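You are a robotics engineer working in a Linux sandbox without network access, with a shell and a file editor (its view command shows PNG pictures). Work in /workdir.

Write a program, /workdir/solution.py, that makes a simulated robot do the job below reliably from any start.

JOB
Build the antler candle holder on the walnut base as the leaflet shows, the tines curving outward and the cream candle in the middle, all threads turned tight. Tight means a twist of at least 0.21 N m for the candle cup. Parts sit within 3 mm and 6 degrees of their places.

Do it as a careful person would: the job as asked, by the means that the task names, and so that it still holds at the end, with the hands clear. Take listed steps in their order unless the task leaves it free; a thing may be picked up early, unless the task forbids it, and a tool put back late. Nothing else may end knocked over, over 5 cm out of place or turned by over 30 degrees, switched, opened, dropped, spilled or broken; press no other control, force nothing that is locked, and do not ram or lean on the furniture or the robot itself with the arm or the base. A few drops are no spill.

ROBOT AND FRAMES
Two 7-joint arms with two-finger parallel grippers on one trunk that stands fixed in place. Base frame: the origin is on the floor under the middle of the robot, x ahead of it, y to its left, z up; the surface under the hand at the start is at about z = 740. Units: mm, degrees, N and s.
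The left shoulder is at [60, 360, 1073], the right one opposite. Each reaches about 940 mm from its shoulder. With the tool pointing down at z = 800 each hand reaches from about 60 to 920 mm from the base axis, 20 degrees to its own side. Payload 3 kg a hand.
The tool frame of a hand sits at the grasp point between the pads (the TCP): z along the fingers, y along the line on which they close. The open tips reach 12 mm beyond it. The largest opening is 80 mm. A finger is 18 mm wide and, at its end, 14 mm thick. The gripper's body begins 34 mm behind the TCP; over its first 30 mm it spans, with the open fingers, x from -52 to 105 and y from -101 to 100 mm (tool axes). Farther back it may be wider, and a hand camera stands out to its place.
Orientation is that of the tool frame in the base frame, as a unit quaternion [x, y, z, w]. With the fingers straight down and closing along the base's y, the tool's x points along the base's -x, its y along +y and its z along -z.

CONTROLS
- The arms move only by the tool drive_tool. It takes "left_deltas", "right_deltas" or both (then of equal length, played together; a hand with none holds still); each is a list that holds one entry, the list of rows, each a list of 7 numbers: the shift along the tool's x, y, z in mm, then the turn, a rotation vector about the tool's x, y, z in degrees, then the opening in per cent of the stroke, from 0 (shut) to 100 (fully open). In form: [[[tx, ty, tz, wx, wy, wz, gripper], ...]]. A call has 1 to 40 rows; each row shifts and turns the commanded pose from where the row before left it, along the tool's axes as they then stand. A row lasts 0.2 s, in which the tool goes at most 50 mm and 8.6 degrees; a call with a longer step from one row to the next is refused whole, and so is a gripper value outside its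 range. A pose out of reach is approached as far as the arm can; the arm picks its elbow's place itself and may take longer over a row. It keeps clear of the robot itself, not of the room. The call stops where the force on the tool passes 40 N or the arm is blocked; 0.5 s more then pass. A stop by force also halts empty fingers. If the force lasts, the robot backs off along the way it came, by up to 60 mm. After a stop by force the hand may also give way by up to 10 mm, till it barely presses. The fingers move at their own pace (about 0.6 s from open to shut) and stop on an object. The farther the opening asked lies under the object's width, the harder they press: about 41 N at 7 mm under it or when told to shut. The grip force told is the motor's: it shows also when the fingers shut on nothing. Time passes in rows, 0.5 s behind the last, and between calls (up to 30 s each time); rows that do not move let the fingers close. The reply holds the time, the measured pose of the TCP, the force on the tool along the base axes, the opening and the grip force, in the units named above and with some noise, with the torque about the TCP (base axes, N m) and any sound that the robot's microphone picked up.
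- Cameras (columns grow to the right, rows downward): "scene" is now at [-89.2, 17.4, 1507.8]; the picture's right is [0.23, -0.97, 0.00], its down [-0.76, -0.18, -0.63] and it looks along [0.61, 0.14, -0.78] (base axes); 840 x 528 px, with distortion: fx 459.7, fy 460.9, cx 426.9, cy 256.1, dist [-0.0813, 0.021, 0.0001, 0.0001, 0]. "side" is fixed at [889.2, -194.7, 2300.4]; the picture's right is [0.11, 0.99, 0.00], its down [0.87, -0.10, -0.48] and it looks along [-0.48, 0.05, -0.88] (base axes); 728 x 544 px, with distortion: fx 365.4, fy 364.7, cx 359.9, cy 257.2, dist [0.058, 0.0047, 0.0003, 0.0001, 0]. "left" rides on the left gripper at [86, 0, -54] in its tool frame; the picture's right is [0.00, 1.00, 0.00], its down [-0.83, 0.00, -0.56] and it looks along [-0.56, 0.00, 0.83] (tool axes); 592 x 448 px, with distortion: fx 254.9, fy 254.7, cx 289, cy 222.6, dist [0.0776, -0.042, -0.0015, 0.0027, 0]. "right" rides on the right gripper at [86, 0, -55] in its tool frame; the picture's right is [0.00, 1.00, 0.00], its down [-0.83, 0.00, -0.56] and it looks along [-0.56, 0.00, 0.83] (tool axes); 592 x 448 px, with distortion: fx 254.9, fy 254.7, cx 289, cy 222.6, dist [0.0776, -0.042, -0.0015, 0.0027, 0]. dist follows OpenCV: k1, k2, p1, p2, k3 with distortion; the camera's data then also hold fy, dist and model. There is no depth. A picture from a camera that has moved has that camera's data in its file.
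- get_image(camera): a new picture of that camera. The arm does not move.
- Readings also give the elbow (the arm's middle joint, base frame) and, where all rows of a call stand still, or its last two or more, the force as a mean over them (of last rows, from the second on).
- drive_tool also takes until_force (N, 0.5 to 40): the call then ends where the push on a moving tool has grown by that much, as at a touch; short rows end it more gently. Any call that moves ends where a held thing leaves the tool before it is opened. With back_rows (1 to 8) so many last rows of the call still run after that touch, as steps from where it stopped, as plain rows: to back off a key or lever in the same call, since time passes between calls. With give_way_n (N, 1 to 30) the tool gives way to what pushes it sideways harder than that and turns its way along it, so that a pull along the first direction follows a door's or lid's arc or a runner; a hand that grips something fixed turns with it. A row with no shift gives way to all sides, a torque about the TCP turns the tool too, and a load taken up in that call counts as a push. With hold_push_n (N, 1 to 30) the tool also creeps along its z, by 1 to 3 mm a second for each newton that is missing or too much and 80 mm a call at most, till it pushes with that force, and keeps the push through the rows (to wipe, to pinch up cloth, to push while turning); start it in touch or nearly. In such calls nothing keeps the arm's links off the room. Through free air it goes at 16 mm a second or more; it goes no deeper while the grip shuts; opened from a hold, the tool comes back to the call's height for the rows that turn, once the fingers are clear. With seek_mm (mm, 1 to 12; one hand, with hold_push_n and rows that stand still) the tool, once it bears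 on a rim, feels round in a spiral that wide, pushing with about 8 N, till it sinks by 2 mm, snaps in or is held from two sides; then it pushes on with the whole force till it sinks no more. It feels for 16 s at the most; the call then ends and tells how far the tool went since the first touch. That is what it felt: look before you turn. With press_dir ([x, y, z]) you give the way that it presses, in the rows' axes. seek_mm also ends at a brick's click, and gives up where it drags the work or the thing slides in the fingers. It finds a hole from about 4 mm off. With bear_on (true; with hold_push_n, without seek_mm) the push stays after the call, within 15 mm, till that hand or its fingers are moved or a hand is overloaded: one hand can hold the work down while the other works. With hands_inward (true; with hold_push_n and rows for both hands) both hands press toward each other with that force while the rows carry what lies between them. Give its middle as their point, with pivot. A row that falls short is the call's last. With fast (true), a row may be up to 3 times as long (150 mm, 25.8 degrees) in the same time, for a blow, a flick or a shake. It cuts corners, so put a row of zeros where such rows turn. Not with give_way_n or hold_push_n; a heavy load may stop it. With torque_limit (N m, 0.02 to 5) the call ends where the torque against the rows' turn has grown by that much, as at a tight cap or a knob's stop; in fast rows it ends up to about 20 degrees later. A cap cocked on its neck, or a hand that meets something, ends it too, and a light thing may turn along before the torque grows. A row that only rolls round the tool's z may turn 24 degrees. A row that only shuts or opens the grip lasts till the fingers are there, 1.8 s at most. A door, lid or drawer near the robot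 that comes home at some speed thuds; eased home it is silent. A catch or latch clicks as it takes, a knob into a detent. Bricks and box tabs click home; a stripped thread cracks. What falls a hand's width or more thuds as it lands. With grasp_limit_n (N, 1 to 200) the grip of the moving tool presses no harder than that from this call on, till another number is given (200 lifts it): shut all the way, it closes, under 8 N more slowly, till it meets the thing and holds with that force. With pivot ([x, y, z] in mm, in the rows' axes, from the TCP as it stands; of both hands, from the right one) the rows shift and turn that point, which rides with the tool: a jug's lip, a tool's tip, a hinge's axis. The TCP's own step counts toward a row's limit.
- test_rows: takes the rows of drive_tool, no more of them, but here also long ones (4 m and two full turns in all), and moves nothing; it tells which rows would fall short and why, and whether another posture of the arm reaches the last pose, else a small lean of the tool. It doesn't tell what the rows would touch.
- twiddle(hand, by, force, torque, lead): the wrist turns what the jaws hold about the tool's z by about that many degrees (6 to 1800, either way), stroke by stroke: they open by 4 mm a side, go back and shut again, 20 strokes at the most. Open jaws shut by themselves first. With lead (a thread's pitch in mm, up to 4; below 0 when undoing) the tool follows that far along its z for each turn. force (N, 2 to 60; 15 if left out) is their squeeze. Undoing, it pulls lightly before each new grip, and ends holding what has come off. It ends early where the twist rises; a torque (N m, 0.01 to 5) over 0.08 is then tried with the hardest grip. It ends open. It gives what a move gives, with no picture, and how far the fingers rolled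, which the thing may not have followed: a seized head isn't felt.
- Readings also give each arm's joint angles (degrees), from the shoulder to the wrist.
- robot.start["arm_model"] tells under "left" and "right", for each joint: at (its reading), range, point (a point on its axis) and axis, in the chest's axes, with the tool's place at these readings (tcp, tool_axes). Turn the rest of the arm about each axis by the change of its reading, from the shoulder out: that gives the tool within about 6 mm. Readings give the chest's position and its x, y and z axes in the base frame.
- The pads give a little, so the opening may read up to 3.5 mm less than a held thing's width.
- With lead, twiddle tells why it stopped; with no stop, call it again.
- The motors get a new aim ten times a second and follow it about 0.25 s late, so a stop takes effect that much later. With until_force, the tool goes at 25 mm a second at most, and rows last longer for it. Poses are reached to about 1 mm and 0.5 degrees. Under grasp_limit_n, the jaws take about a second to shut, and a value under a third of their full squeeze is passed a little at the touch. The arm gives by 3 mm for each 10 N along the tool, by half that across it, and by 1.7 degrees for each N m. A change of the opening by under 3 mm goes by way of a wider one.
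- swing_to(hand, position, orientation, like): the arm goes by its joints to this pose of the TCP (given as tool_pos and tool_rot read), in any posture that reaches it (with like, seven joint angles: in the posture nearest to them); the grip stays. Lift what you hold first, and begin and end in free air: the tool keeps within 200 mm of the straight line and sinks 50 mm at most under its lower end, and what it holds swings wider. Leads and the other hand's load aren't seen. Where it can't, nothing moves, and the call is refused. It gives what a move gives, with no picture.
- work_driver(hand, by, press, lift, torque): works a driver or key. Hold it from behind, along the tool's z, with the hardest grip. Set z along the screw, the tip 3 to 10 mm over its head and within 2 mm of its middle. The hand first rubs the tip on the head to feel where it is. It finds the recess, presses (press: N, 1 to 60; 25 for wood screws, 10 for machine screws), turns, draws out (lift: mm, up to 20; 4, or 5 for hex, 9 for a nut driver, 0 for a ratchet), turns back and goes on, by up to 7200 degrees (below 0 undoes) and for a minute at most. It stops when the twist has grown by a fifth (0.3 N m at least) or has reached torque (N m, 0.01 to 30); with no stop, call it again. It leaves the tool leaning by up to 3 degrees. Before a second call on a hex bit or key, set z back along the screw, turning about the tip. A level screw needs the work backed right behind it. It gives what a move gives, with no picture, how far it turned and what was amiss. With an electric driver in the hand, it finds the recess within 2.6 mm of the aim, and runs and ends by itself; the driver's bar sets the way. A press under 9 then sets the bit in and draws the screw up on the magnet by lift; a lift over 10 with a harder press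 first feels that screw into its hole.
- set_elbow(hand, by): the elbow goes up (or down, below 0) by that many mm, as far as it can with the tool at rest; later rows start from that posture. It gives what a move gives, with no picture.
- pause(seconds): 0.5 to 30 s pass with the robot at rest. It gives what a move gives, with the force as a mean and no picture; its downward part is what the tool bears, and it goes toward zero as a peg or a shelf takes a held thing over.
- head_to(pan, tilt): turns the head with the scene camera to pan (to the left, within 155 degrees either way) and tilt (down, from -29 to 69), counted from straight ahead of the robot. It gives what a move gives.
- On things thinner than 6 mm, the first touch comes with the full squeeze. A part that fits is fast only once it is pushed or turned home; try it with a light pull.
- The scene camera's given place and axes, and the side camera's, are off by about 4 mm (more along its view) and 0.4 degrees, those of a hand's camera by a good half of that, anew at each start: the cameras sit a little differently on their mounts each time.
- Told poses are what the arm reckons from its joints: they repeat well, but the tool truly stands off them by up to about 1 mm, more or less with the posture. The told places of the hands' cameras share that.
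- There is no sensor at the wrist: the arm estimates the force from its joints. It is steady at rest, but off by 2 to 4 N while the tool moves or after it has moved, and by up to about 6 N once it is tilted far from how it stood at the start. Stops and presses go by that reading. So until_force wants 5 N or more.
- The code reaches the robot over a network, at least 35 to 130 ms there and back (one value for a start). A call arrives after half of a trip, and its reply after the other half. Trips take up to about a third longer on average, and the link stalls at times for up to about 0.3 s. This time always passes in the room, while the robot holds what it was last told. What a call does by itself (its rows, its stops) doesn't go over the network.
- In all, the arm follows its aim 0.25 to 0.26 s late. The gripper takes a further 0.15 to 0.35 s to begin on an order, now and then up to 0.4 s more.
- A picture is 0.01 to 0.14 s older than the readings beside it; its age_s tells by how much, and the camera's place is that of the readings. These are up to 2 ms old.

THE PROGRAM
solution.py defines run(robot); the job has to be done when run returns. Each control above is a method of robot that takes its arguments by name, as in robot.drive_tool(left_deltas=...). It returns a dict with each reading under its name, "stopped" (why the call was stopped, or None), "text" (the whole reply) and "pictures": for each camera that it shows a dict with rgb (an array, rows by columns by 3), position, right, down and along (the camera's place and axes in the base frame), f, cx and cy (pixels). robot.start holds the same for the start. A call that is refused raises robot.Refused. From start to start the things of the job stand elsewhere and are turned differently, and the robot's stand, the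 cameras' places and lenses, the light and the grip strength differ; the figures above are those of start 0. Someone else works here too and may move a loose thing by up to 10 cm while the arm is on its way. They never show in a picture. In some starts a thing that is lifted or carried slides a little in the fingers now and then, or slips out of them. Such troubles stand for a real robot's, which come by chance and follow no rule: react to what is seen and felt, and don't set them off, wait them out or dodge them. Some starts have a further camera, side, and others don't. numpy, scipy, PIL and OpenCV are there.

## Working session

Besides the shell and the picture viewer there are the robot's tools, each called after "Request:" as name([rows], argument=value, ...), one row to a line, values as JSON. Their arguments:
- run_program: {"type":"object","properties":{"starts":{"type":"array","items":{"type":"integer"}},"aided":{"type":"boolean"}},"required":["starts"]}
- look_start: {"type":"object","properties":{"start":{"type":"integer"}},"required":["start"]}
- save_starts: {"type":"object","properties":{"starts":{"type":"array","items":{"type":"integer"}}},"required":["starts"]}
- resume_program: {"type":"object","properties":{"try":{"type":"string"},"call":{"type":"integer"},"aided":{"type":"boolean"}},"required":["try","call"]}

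Start 0 reads:
t: 0.0
left_tool_pos: [480.0, 274.6, 1010.0]
left_tool_rot: [0.0, 1.0, 0.0, 0.0]
left_contact_force: [0.0, 0.0, 0.0]
left_torque: [0.0, 0.0, 0.0]
left_gripper_width: 80.1
left_gripper_force: 0.0
left_joint angles: [5.3, -15.9, 6.2, 145.7, 2.2, 50.2, 9.8]
left_elbow: [50.9, 352.1, 1399.0]
right_tool_pos: [480.5, -67.8, 996.6]
right_tool_rot: [-0.001, 1.0, -0.002, -0.001]
right_contact_force: [0.0, 0.0, 0.0]
right_torque: [0.0, 0.0, 0.0]
right_gripper_width: 80.1
right_gripper_force: 0.0
right_joint angles: [30.0, -0.7, 4.8, 131.1, -0.1, 49.8, 34.8]
right_elbow: [123.9, -314.9, 1390.1]
chest position: [-0.1, 0.0, 1073.2]
chest axes: [[1.0, 0.0, 0.0], [0.0, 1.0, 0.0], [0.0, 0.0, 1.0]]
head pan, tilt: [13.1, 51.0]
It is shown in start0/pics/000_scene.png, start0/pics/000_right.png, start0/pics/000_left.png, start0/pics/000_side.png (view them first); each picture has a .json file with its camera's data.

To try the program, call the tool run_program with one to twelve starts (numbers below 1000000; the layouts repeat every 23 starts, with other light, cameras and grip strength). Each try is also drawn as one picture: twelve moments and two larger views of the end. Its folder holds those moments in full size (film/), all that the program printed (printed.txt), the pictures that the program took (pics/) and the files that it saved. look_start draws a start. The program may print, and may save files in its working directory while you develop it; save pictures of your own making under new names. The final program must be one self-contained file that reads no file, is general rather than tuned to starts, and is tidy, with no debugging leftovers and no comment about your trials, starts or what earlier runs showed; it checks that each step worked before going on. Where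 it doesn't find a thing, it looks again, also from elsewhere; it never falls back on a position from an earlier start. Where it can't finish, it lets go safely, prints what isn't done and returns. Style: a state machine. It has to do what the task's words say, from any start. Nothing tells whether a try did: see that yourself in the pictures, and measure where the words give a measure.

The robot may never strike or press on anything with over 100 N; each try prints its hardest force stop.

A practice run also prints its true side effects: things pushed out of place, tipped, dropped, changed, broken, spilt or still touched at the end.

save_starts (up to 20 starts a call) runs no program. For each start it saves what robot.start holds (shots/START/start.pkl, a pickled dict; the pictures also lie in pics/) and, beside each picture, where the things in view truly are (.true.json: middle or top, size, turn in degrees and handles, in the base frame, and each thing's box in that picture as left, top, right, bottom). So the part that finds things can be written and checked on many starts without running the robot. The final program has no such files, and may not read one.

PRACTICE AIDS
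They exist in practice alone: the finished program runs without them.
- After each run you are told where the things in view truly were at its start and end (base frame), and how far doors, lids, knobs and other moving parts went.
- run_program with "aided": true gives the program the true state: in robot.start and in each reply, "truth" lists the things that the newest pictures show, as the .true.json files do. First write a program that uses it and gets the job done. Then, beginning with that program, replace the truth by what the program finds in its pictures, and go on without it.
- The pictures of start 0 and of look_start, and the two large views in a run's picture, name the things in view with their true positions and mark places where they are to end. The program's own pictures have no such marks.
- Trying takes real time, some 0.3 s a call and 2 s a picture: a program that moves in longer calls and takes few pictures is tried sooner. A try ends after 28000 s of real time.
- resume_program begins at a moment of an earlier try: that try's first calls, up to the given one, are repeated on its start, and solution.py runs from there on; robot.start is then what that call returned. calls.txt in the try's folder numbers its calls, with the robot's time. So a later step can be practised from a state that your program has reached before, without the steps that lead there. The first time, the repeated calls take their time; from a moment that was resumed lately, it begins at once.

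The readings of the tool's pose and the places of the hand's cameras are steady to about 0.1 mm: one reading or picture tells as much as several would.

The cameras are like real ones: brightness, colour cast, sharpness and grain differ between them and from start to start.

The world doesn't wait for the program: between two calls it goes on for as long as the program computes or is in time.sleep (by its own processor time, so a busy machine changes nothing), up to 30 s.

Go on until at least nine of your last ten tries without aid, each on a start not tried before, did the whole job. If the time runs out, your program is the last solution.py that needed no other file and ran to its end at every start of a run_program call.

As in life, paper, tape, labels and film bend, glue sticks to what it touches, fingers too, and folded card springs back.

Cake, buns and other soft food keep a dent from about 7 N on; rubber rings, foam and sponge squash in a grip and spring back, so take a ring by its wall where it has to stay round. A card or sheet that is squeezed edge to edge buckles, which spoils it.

```bash
cd /workdir; ls -laR . | head -60; cat start0/pics/*.json | head -150; nproc; free -g; python3 -c "import cv2, scipy, numpy; print(cv2.__version__, scipy.__version__, numpy.__version__)"; python3 --version; pip list 2>/dev/null
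```

```text
.:
total 16
drwxr-xr-x  4 agent agent 4096 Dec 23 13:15 .
drwxr-xr-x 22 root  root  4096 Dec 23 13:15 ..
drwxr-xr-x  2 agent agent 4096 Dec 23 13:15 pics
drwxr-xr-x  3 agent agent 4096 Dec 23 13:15 start0

./pics:
total 8
drwxr-xr-x 2 agent agent 4096 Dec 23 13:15 .
drwxr-xr-x 4 agent agent 4096 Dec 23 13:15 ..

./start0:
total 12
drwxr-xr-x 3 agent agent 4096 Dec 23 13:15 .
drwxr-xr-x 4 agent agent 4096 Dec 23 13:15 ..
drwxr-xr-x 2 agent agent 4096 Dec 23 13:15 pics

./start0/pics:
total 1700
drwxr-xr-x 2 agent agent   4096 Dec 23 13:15 .
drwxr-xr-x 3 agent agent   4096 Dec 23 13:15 ..
-rw-r--r-- 1 agent agent    269 Jan  1  1970 000_left.json
-rw-r--r-- 1 agent agent 292347 Jan  1  1970 000_left.png
-rw-r--r-- 1 agent agent    273 Jan  1  1970 000_right.json
-rw-r--r-- 1 agent agent 319535 Jan  1  1970 000_right.png
-rw-r--r-- 1 agent agent    270 Jan  1  1970 000_scene.json
-rw-r--r-- 1 agent agent 627406 Jan  1  1970 000_scene.png
-rw-r--r-- 1 agent agent    272 Jan  1  1970 000_side.json
-rw-r--r-- 1 agent agent 463587 Jan  1  1970 000_side.png
{"position": [394.3, 274.9, 1065.8], "right": [0.0004, 1.0, 0.0002], "down": [0.8267, -0.0005, 0.5627], "along": [0.5627, -0.0, -0.8267], "f": 254.9, "cx": 289.0, "cy": 222.6, "fy": 254.7, "dist": [0.0776, -0.042, -0.0015, 0.0027, 0], "model": "radial", "age_s": 0.112}{"position": [395.3, -68.9, 1050.2], "right": [-0.0004, 1.0, -0.0025], "down": [0.8274, 0.0017, 0.5616], "along": [0.5616, -0.0018, -0.8274], "f": 254.9, "cx": 289.0, "cy": 222.6, "fy": 254.7, "dist": [0.0776, -0.042, -0.0015, 0.0027, 0], "model": "radial", "age_s": 0.107}{"position": [-89.2, 17.4, 1507.8], "right": [0.2265, -0.974, 0.0], "down": [-0.7569, -0.176, -0.6294], "along": [0.6131, 0.1426, -0.7771], "f": 459.7, "cx": 426.9, "cy": 256.1, "fy":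 460.9, "dist": [-0.0813, 0.021, 0.0001, 0.0001, 0], "model": "radial", "age_s": 0.114}{"position": [889.2, -194.7, 2300.4], "right": [0.1119, 0.9937, 0.0], "down": [0.8698, -0.0979, -0.4836], "along": [-0.4805, 0.0541, -0.8753], "f": 365.4, "cx": 359.9, "cy": 257.2, "fy": 364.7, "dist": [0.058, 0.0047, 0.0003, 0.0001, 0], "model": "radial", "age_s": 0.116}2
               total        used        free      shared  buff/cache   available
Mem:               3           0           3           0           0           3
Swap:              0           0           0
4.12.0 1.16.1 2.3.5
Python 3.13.15
```

View /workdir/start0/pics/000_scene.png

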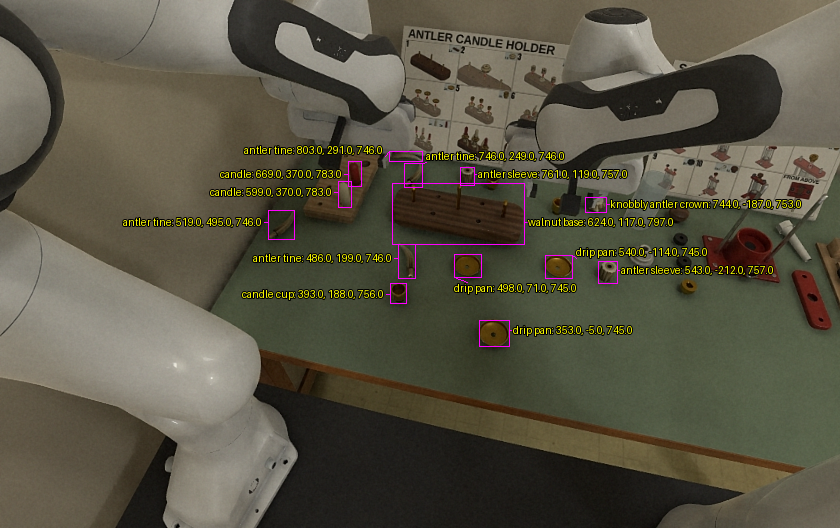

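View /workdir/start0/pics/000_right.png

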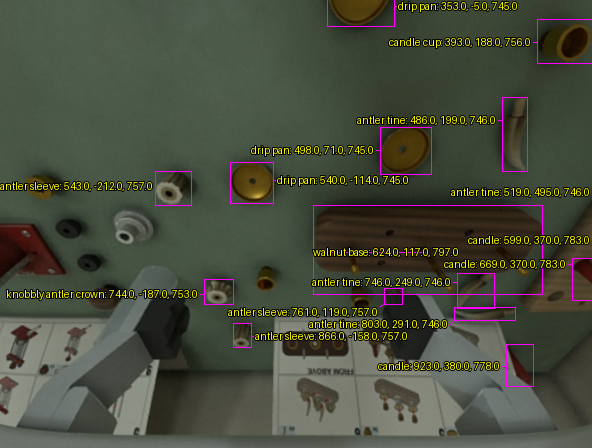

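View /workdir/start0/pics/000_left.png

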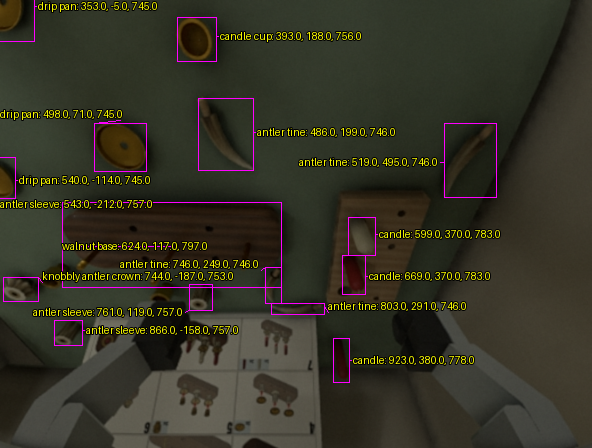

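View /workdir/start0/pics/000_side.png

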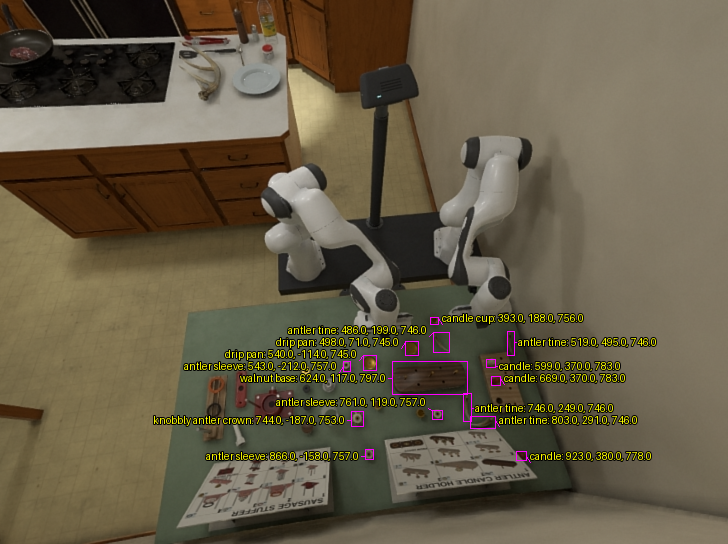

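Request:
save_starts(starts=[0,1,2,3,4,5,6,7,8,9,10,11,12,13,14,15,16,17,18,19])

```text
shots/0: start.pkl, pics/000_scene.true.json, pics/000_right.true.json, pics/000_left.true.json, pics/000_side.true.json
shots/1: start.pkl, pics/000_scene.true.json, pics/000_right.true.json, pics/000_left.true.json, pics/000_side.true.json
shots/2: start.pkl, pics/000_scene.true.json, pics/000_right.true.json, pics/000_left.true.json, pics/000_side.true.json
shots/3: start.pkl, pics/000_scene.true.json, pics/000_right.true.json, pics/000_left.true.json, pics/000_side.true.json
shots/4: start.pkl, pics/000_scene.true.json, pics/000_right.true.json, pics/000_left.true.json, pics/000_side.true.json
shots/5: start.pkl, pics/000_scene.true.json, pics/000_right.true.json, pics/000_left.true.json, pics/000_side.true.json
shots/6: start.pkl, pics/000_scene.true.json, pics/000_right.true.json, pics/000_left.true.json, pics/000_side.true.json
shots/7: start.pkl, pics/000_scene.true.json, pics/000_right.true.json, pics/000_left.true.json, pics/000_side.true.json
shots/8: start.pkl, pics/000_scene.true.json, pics/000_right.true.json, pics/000_left.true.json, pics/000_side.true.json
shots/9: start.pkl, pics/000_scene.true.json, pics/000_right.true.json, pics/000_left.true.json, pics/000_side.true.json
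shots/10: start.pkl, pics/000_scene.true.json, pics/000_right.true.json, pics/000_left.true.json, pics/000_side.true.json
shots/11: start.pkl, pics/000_scene.true.json, pics/000_right.true.json, pics/000_left.true.json, pics/000_side.true.json
shots/12: start.pkl, pics/000_scene.true.json, pics/000_right.true.json, pics/000_left.true.json, pics/000_side.true.json
shots/13: start.pkl, pics/000_scene.true.json, pics/000_right.true.json, pics/000_left.true.json, pics/000_side.true.json
shots/14: start.pkl, pics/000_scene.true.json, pics/000_right.true.json, pics/000_left.true.json, pics/000_side.true.json
shots/15: start.pkl, pics/000_scene.true.json, pics/000_right.true.json, pics/000_left.true.json, pics/000_side.true.json
shots/16: start.pkl, pics/000_scene.true.json, pics/000_right.true.json, pics/000_left.true.json, pics/000_side.true.json
shots/17: start.pkl, pics/000_scene.true.json, pics/000_right.true.json, pics/000_left.true.json, pics/000_side.true.json
shots/18: start.pkl, pics/000_scene.true.json, pics/000_right.true.json, pics/000_left.true.json, pics/000_side.true.json
shots/19: start.pkl, pics/000_scene.true.json, pics/000_right.true.json, pics/000_left.true.json, pics/000_side.true.json
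```

```bash
cd /workdir; ls shots/0 shots/0/pics; cat shots/0/pics/000_side.true.json; echo; cat shots/0/pics/000_right.true.json; python3 -c "
import pickle
d=pickle.load(open('shots/0/start.pkl','rb'))
for k,v in d.items():
    if k=='pictures':
        for c,p in v.items(): print(c,{a:(b if a!='rgb' else b.shape) for a,b in p.items()})
    else: print(k,repr(v))
"
```

```text
shots/0:
pics
start.pkl

shots/0/pics:
000_left.json
000_left.png
000_left.true.json
000_right.json
000_right.png
000_right.true.json
000_scene.json
000_scene.png
000_scene.true.json
000_side.json
000_side.png
000_side.true.json
{"time_s": 0.0, "things": [{"name": "walnut base", "centre": [624.0, 117.0, 797.0], "size": [290.0, 95.0, 113.0], "yaw": -90.0, "tilt": 0, "foot_top_z": [740.0, 853.0], "box": [392, 361, 467, 394]}, {"name": "knobbly antler crown", "centre": [744.0, -187.0, 753.0], "size": [48.0, 46.0, 26.0], "yaw": 103.0, "tilt": 0, "foot_top_z": [740.0, 766.0], "box": [351, 411, 363, 426]}, {"name": "antler sleeve", "centre": [761.0, 119.0, 757.0], "size": [31.0, 29.0, 34.0], "yaw": -1.0, "tilt": 0, "foot_top_z": [740.0, 774.0], "box": [432, 410, 442, 419]}, {"name": "drip pan", "centre": [540.0, -114.0, 745.0], "size": [56.0, 56.0, 11.0], "yaw": -68.0, "tilt": 0, "foot_top_z": [740.0, 751.0], "box": [363, 355, 376, 370]}, {"name": "candle", "centre": [669.0, 370.0, 783.0], "size": [22.0, 22.0, 77.0], "yaw": 90.0, "tilt": 0, "foot_top_z": [745.0, 822.0], "box": [491, 376, 500, 385]}, {"name": "antler sleeve", "centre": [866.0, -158.0, 757.0], "size": [31.0, 29.0, 34.0], "yaw": 159.0, "tilt": 0, "foot_top_z": [740.0, 774.0], "box": [365, 449, 373, 459]}, {"name": "drip pan", "centre": [353.0, -5.0, 745.0], "size": [56.0, 56.0, 11.0], "yaw": 91.0, "tilt": 0, "foot_top_z": [740.0, 751.0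]}, {"name": "candle", "centre": [599.0, 370.0, 783.0], "size": [22.0, 22.0, 77.0], "yaw": 90.0, "tilt": 0, "foot_top_z": [745.0, 822.0], "box": [486, 359, 495, 367]}, {"name": "antler sleeve", "centre": [543.0, -212.0, 757.0], "size": [31.0, 29.0, 34.0], "yaw": -150.0, "tilt": 0, "foot_top_z": [740.0, 774.0], "box": [343, 361, 350, 371]}, {"name": "drip pan", "centre": [498.0, 71.0, 745.0], "size": [56.0, 56.0, 11.0], "yaw": 77.0, "tilt": 0, "foot_top_z": [740.0, 751.0], "box": [405, 341, 418, 355]}, {"name": "candle", "centre": [923.0, 380.0, 778.0], "size": [22.0, 22.0, 77.0], "yaw": 170.0, "tilt": 0, "foot_top_z": [740.0, 817.0], "box": [516, 451, 526, 460]}, {"name": "antler tine", "centre": [486.0, 199.0, 746.0], "size": [18.0, 41.0, 93.0], "yaw": -89.0, "tilt": 92, "foot_top_z": [733.0, 759.0], "box": [433, 332, 449, 352]}, {"name": "antler tine", "centre": [519.0, 495.0, 746.0], "size": [18.0, 41.0, 93.0], "yaw": -129.0, "tilt": 92, "foot_top_z": [733.0, 759.0], "box": [507, 331, 514, 355]}, {"name": "antler tine", "centre": [746.0, 249.0, 746.0], "size": [18.0, 41.0, 93.0], "yaw": -127.0, "tilt": 92, "foot_top_z": [733.0, 759.0], "box": [463, 393, 471, 421]}, {"name": "antler tine", "centre": [803.0, 291.0, 746.0], "size": [18.0, 41.0, 93.0], "yaw": -142.0, "tilt": 92, "foot_top_z": [733.0, 759.0], "box": [470, 416, 495, 428]}, {"name": "candle cup", "centre": [393.0, 188.0, 756.0], "size": [30.0, 30.0, 32.0], "yaw": -50.0, "tilt": 0, "foot_top_z": [740.0, 772.0], "box": [430, 317, 438, 324]}]}
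{"time_s": 0.0, "things": [{"name": "walnut base", "centre": [624.0, 117.0, 797.0], "size": [290.0, 95.0, 113.0], "yaw": -90.0, "tilt": 0, "foot_top_z": [740.0, 853.0], "box": [313, 205, 542, 294]}, {"name": "knobbly antler crown", "centre": [744.0, -187.0, 753.0], "size": [48.0, 46.0, 26.0], "yaw": 103.0, "tilt": 0, "foot_top_z": [740.0, 766.0], "box": [204, 279, 233, 304]}, {"name": "antler sleeve", "centre": [761.0, 119.0, 757.0], "size": [31.0, 29.0, 34.0], "yaw": -1.0, "tilt": 0, "foot_top_z": [740.0, 774.0], "box": [384, 288, 402, 304]}, {"name": "drip pan", "centre": [540.0, -114.0, 745.0], "size": [56.0, 56.0, 11.0], "yaw": -68.0, "tilt": 0, "foot_top_z": [740.0, 751.0], "box": [230, 162, 273, 203]}, {"name": "candle", "centre": [669.0, 370.0, 783.0], "size": [22.0, 22.0, 77.0], "yaw": 90.0, "tilt": 0, "foot_top_z": [745.0, 822.0], "box": [572, 258, 622, 300]}, {"name": "antler sleeve", "centre": [866.0, -158.0, 757.0], "size": [31.0, 29.0, 34.0], "yaw": 159.0, "tilt": 0, "foot_top_z": [740.0, 774.0], "box": [233, 323, 251, 347]}, {"name": "drip pan", "centre": [353.0, -5.0, 745.0], "size": [56.0, 56.0, 11.0], "yaw": 91.0, "tilt": 0, "foot_top_z": [740.0, 751.0], "box": [327, -63, 394, 26]}, {"name": "candle", "centre": [599.0, 370.0, 783.0], "size": [22.0, 22.0, 77.0], "yaw": 90.0, "tilt": 0, "foot_top_z": [745.0, 822.0], "box": [602, 219, 655, 260]}, {"name": "antler sleeve", "centre": [543.0, -212.0, 757.0], "size": [31.0, 29.0, 34.0], "yaw": -150.0, "tilt": 0, "foot_top_z": [740.0, 774.0], "box": [155, 171, 191, 205]}, {"name": "drip pan", "centre": [498.0, 71.0, 745.0], "size": [56.0, 56.0, 11.0], "yaw": 77.0, "tilt": 0, "foot_top_z": [740.0, 751.0], "box": [380, 127, 431, 174]}, {"name": "candle", "centre": [923.0, 380.0, 778.0], "size": [22.0, 22.0, 77.0],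 "yaw": 170.0, "tilt": 0, "foot_top_z": [740.0, 817.0], "box": [506, 344, 533, 386]}, {"name": "antler tine", "centre": [486.0, 199.0, 746.0], "size": [18.0, 41.0, 93.0], "yaw": -89.0, "tilt": 92, "foot_top_z": [733.0, 759.0], "box": [502, 97, 527, 171]}, {"name": "antler tine", "centre": [519.0, 495.0, 746.0], "size": [18.0, 41.0, 93.0], "yaw": -129.0, "tilt": 92, "foot_top_z": [733.0, 759.0], "box": [667, 185, 671, 201]}, {"name": "antler tine", "centre": [746.0, 249.0, 746.0], "size": [18.0, 41.0, 93.0], "yaw": -127.0, "tilt": 92, "foot_top_z": [733.0, 759.0], "box": [457, 273, 494, 308]}, {"name": "antler tine", "centre": [803.0, 291.0, 746.0], "size": [18.0, 41.0, 93.0], "yaw": -142.0, "tilt": 92, "foot_top_z": [733.0, 759.0], "box": [454, 307, 515, 320]}, {"name": "candle cup", "centre": [393.0, 188.0, 756.0], "size": [30.0, 30.0, 32.0], "yaw": -50.0, "tilt": 0, "foot_top_z": [740.0, 772.0], "box": [537, 19, 594, 63]}]}stopped None
text 't: 0.0\nleft_tool_pos: [480.0, 274.6, 1010.0]\nleft_tool_rot: [0.0, 1.0, 0.0, 0.0]\nleft_contact_force: [0.0, 0.0, 0.0]\nleft_torque: [0.0, 0.0, 0.0]\nleft_gripper_width: 80.1\nleft_gripper_force: 0.0\nleft_joint angles: [5.3, -15.9, 6.2, 145.7, 2.2, 50.2, 9.8]\nleft_elbow: [50.9, 352.1, 1399.0]\nright_tool_pos: [480.5, -67.8, 996.6]\nright_tool_rot: [-0.001, 1.0, -0.002, -0.001]\nright_contact_force: [0.0, 0.0, 0.0]\nright_torque: [0.0, 0.0, 0.0]\nright_gripper_width: 80.1\nright_gripper_force: 0.0\nright_joint angles: [30.0, -0.7, 4.8, 131.1, -0.1, 49.8, 34.8]\nright_elbow: [123.9, -314.9, 1390.1]\nchest position: [-0.1, 0.0, 1073.2]\nchest axes: [[1.0, 0.0, 0.0], [0.0, 1.0, 0.0], [0.0, 0.0, 1.0]]\nhead pan, tilt: [13.1, 51.0]'
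t 0.0
left_tool_pos [480.0, 274.6, 1010.0]
left_tool_rot [0.0, 1.0, 0.0, 0.0]
left_contact_force [0.0, 0.0, 0.0]
left_torque [0.0, 0.0, 0.0]
left_gripper_width 80.1
left_gripper_force 0.0
left_joint angles [5.3, -15.9, 6.2, 145.7, 2.2, 50.2, 9.8]
left_elbow [50.9, 352.1, 1399.0]
right_tool_pos [480.5, -67.8, 996.6]
right_tool_rot [-0.001, 1.0, -0.002, -0.001]
right_contact_force [0.0, 0.0, 0.0]
right_torque [0.0, 0.0, 0.0]
right_gripper_width 80.1
right_gripper_force 0.0
right_joint angles [30.0, -0.7, 4.8, 131.1, -0.1, 49.8, 34.8]
right_elbow [123.9, -314.9, 1390.1]
chest position [-0.1, 0.0, 1073.2]
chest axes [[1.0, 0.0, 0.0], [0.0, 1.0, 0.0], [0.0, 0.0, 1.0]]
head pan, tilt [13.1, 51.0]
scene {'position': array([ -89.2,   17.4, 1507.8]), 'right': array([ 0.2265, -0.974 ,  0.    ]), 'down': array([-0.7569, -0.176 , -0.6294]), 'along': array([ 0.6131,  0.1426, -0.7771]), 'f': 459.7, 'cx': 426.9, 'cy': 256.1, 'fy': 460.9, 'dist': array([-0.0813,  0.021 ,  0.0001,  0.0001,  0.    ]), 'model': 'radial', 'age_s': 0.114, 'rgb': (528, 840, 3)}
right {'position': array([ 395.3,  -68.9, 1050.2]), 'right': array([-4.0e-04,  1.0e+00, -2.5e-03]), 'down': array([0.8274, 0.0017, 0.5616]), 'along': array([ 0.5616, -0.0018, -0.8274]), 'f': 254.9, 'cx': 289.0, 'cy': 222.6, 'fy': 254.7, 'dist': array([ 0.0776, -0.042 , -0.0015,  0.0027,  0.    ]), 'model': 'radial', 'age_s': 0.107, 'rgb': (448, 592, 3)}
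left {'position': array([ 394.3,  274.9, 1065.8]), 'right': array([4.e-04, 1.e+00, 2.e-04]), 'down': array([ 8.267e-01, -5.000e-04,  5.627e-01]), 'along': array([ 0.5627, -0.    , -0.8267]), 'f': 254.9, 'cx': 289.0, 'cy': 222.6, 'fy': 254.7, 'dist': array([ 0.0776, -0.042 , -0.0015,  0.0027,  0.    ]), 'model': 'radial', 'age_s': 0.112, 'rgb': (448, 592, 3)}
side {'position': array([ 889.2, -194.7, 2300.4]), 'right': array([0.1119, 0.9937, 0.    ]), 'down': array([ 0.8698, -0.0979, -0.4836]), 'along': array([-0.4805,  0.0541, -0.8753]), 'f': 365.4, 'cx': 359.9, 'cy': 257.2, 'fy': 364.7, 'dist': array([0.058 , 0.0047, 0.0003, 0.0001, 0.    ]), 'model': 'radial', 'age_s': 0.116, 'rgb': (544, 728, 3)}
arm_model {'left': {'at': [5.25, -15.95, 6.18, 145.69, 2.21, 50.18, 9.78], 'range': [[-164.0, 164.0], [-99.0, 99.0], [-164.0, 164.0], [6.0, 174.0], [-164.0, 164.0], [-33.0, 179.0], [-209.0, 119.0]], 'point': [[60.0, 360.0, 0.0], [60.0, 360.0, 0.0], [-26.5, 368.0, 303.8], [51.3, 351.9, 326.4], [393.4, 289.6, 143.9], [393.4, 289.6, 143.9], [480.2, 274.7, 36.9]], 'axis': [[0.0, 0.0, -1.0], [0.0916, 0.9958, 0.0], [0.2736, -0.0252, -0.9615], [0.1941, 0.9805, 0.0296], [-0.757, 0.1306, 0.6402], [0.17, 0.9855, 0.0], [-0.0003, 0.0001, 1.0]], 'slides': [False, False, False, False, False, False, False], 'tcp': [480.2, 274.7, -63.1], 'tool_axes': [[-1.0, 0.0001, -0.0003], [0.0001, 1.0, -0.0001], [0.0003, -0.0001, -1.0]]}, 'right': {'at': [29.98, -0.71, 4.83, 131.12, -0.05, 49.76, 34.79], 'range': [[-164.0, 164.0], [-99.0, 99.0], [-164.0, 164.0], [6.0, 174.0], [-164.0, 164.0], [-33.0, 179.0], [-209.0, 119.0]], 'point': [[60.0, -360.0, 0.0], [60.0, -360.0, 0.0], [56.6, -362.0, 316.0], [124.3, -314.9, 317.0], [408.4, -117.6, 130.9], [408.4, -117.6, 130.9], [480.5, -67.6, 23.7]], 'axis': [[0.0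, 0.0, 1.0], [-0.4997, 0.8662, 0.0], [-0.0108, -0.0062, 0.9999], [-0.5709, 0.821, -0.0011], [0.6256, 0.4342, -0.6482], [-0.5714, 0.8207, -0.0017], [-0.0014, -0.0031, -1.0]], 'slides': [False, False, False, False, False, False, False], 'tcp': [480.4, -67.9, -76.3], 'tool_axes': [[-1.0, -0.001, 0.0014], [-0.001, 1.0, -0.0031], [-0.0014, -0.0031, -1.0]]}}
```

Request:
save_starts(starts=[20,21,22,23,24,25,26,27,28,29,30,31,32,33,34,35,36,37,38,39])

```text
shots/20: start.pkl, pics/000_scene.true.json, pics/000_right.true.json, pics/000_left.true.json, pics/000_side.true.json
shots/21: start.pkl, pics/000_scene.true.json, pics/000_right.true.json, pics/000_left.true.json, pics/000_side.true.json
shots/22: start.pkl, pics/000_scene.true.json, pics/000_right.true.json, pics/000_left.true.json, pics/000_side.true.json
shots/23: start.pkl, pics/000_scene.true.json, pics/000_right.true.json, pics/000_left.true.json, pics/000_side.true.json
shots/24: start.pkl, pics/000_scene.true.json, pics/000_right.true.json, pics/000_left.true.json, pics/000_side.true.json
shots/25: start.pkl, pics/000_scene.true.json, pics/000_right.true.json, pics/000_left.true.json, pics/000_side.true.json
shots/26: start.pkl, pics/000_scene.true.json, pics/000_right.true.json, pics/000_left.true.json, pics/000_side.true.json
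shots/27: start.pkl, pics/000_scene.true.json, pics/000_right.true.json, pics/000_left.true.json, pics/000_side.true.json
shots/28: start.pkl, pics/000_scene.true.json, pics/000_right.true.json, pics/000_left.true.json, pics/000_side.true.json
shots/29: start.pkl, pics/000_scene.true.json, pics/000_right.true.json, pics/000_left.true.json, pics/000_side.true.json
shots/30: start.pkl, pics/000_scene.true.json, pics/000_right.true.json, pics/000_left.true.json, pics/000_side.true.json
shots/31: start.pkl, pics/000_scene.true.json, pics/000_right.true.json, pics/000_left.true.json, pics/000_side.true.json
shots/32: start.pkl, pics/000_scene.true.json, pics/000_right.true.json, pics/000_left.true.json, pics/000_side.true.json
shots/33: start.pkl, pics/000_scene.true.json, pics/000_right.true.json, pics/000_left.true.json, pics/000_side.true.json
shots/34: start.pkl, pics/000_scene.true.json, pics/000_right.true.json, pics/000_left.true.json, pics/000_side.true.json
shots/35: start.pkl, pics/000_scene.true.json, pics/000_right.true.json, pics/000_left.true.json, pics/000_side.true.json
shots/36: start.pkl, pics/000_scene.true.json, pics/000_right.true.json, pics/000_left.true.json, pics/000_side.true.json
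shots/37: start.pkl, pics/000_scene.true.json, pics/000_right.true.json, pics/000_left.true.json, pics/000_side.true.json
shots/38: start.pkl, pics/000_scene.true.json, pics/000_right.true.json, pics/000_left.true.json, pics/000_side.true.json
shots/39: start.pkl, pics/000_scene.true.json, pics/000_right.true.json, pics/000_left.true.json, pics/000_side.true.json
```

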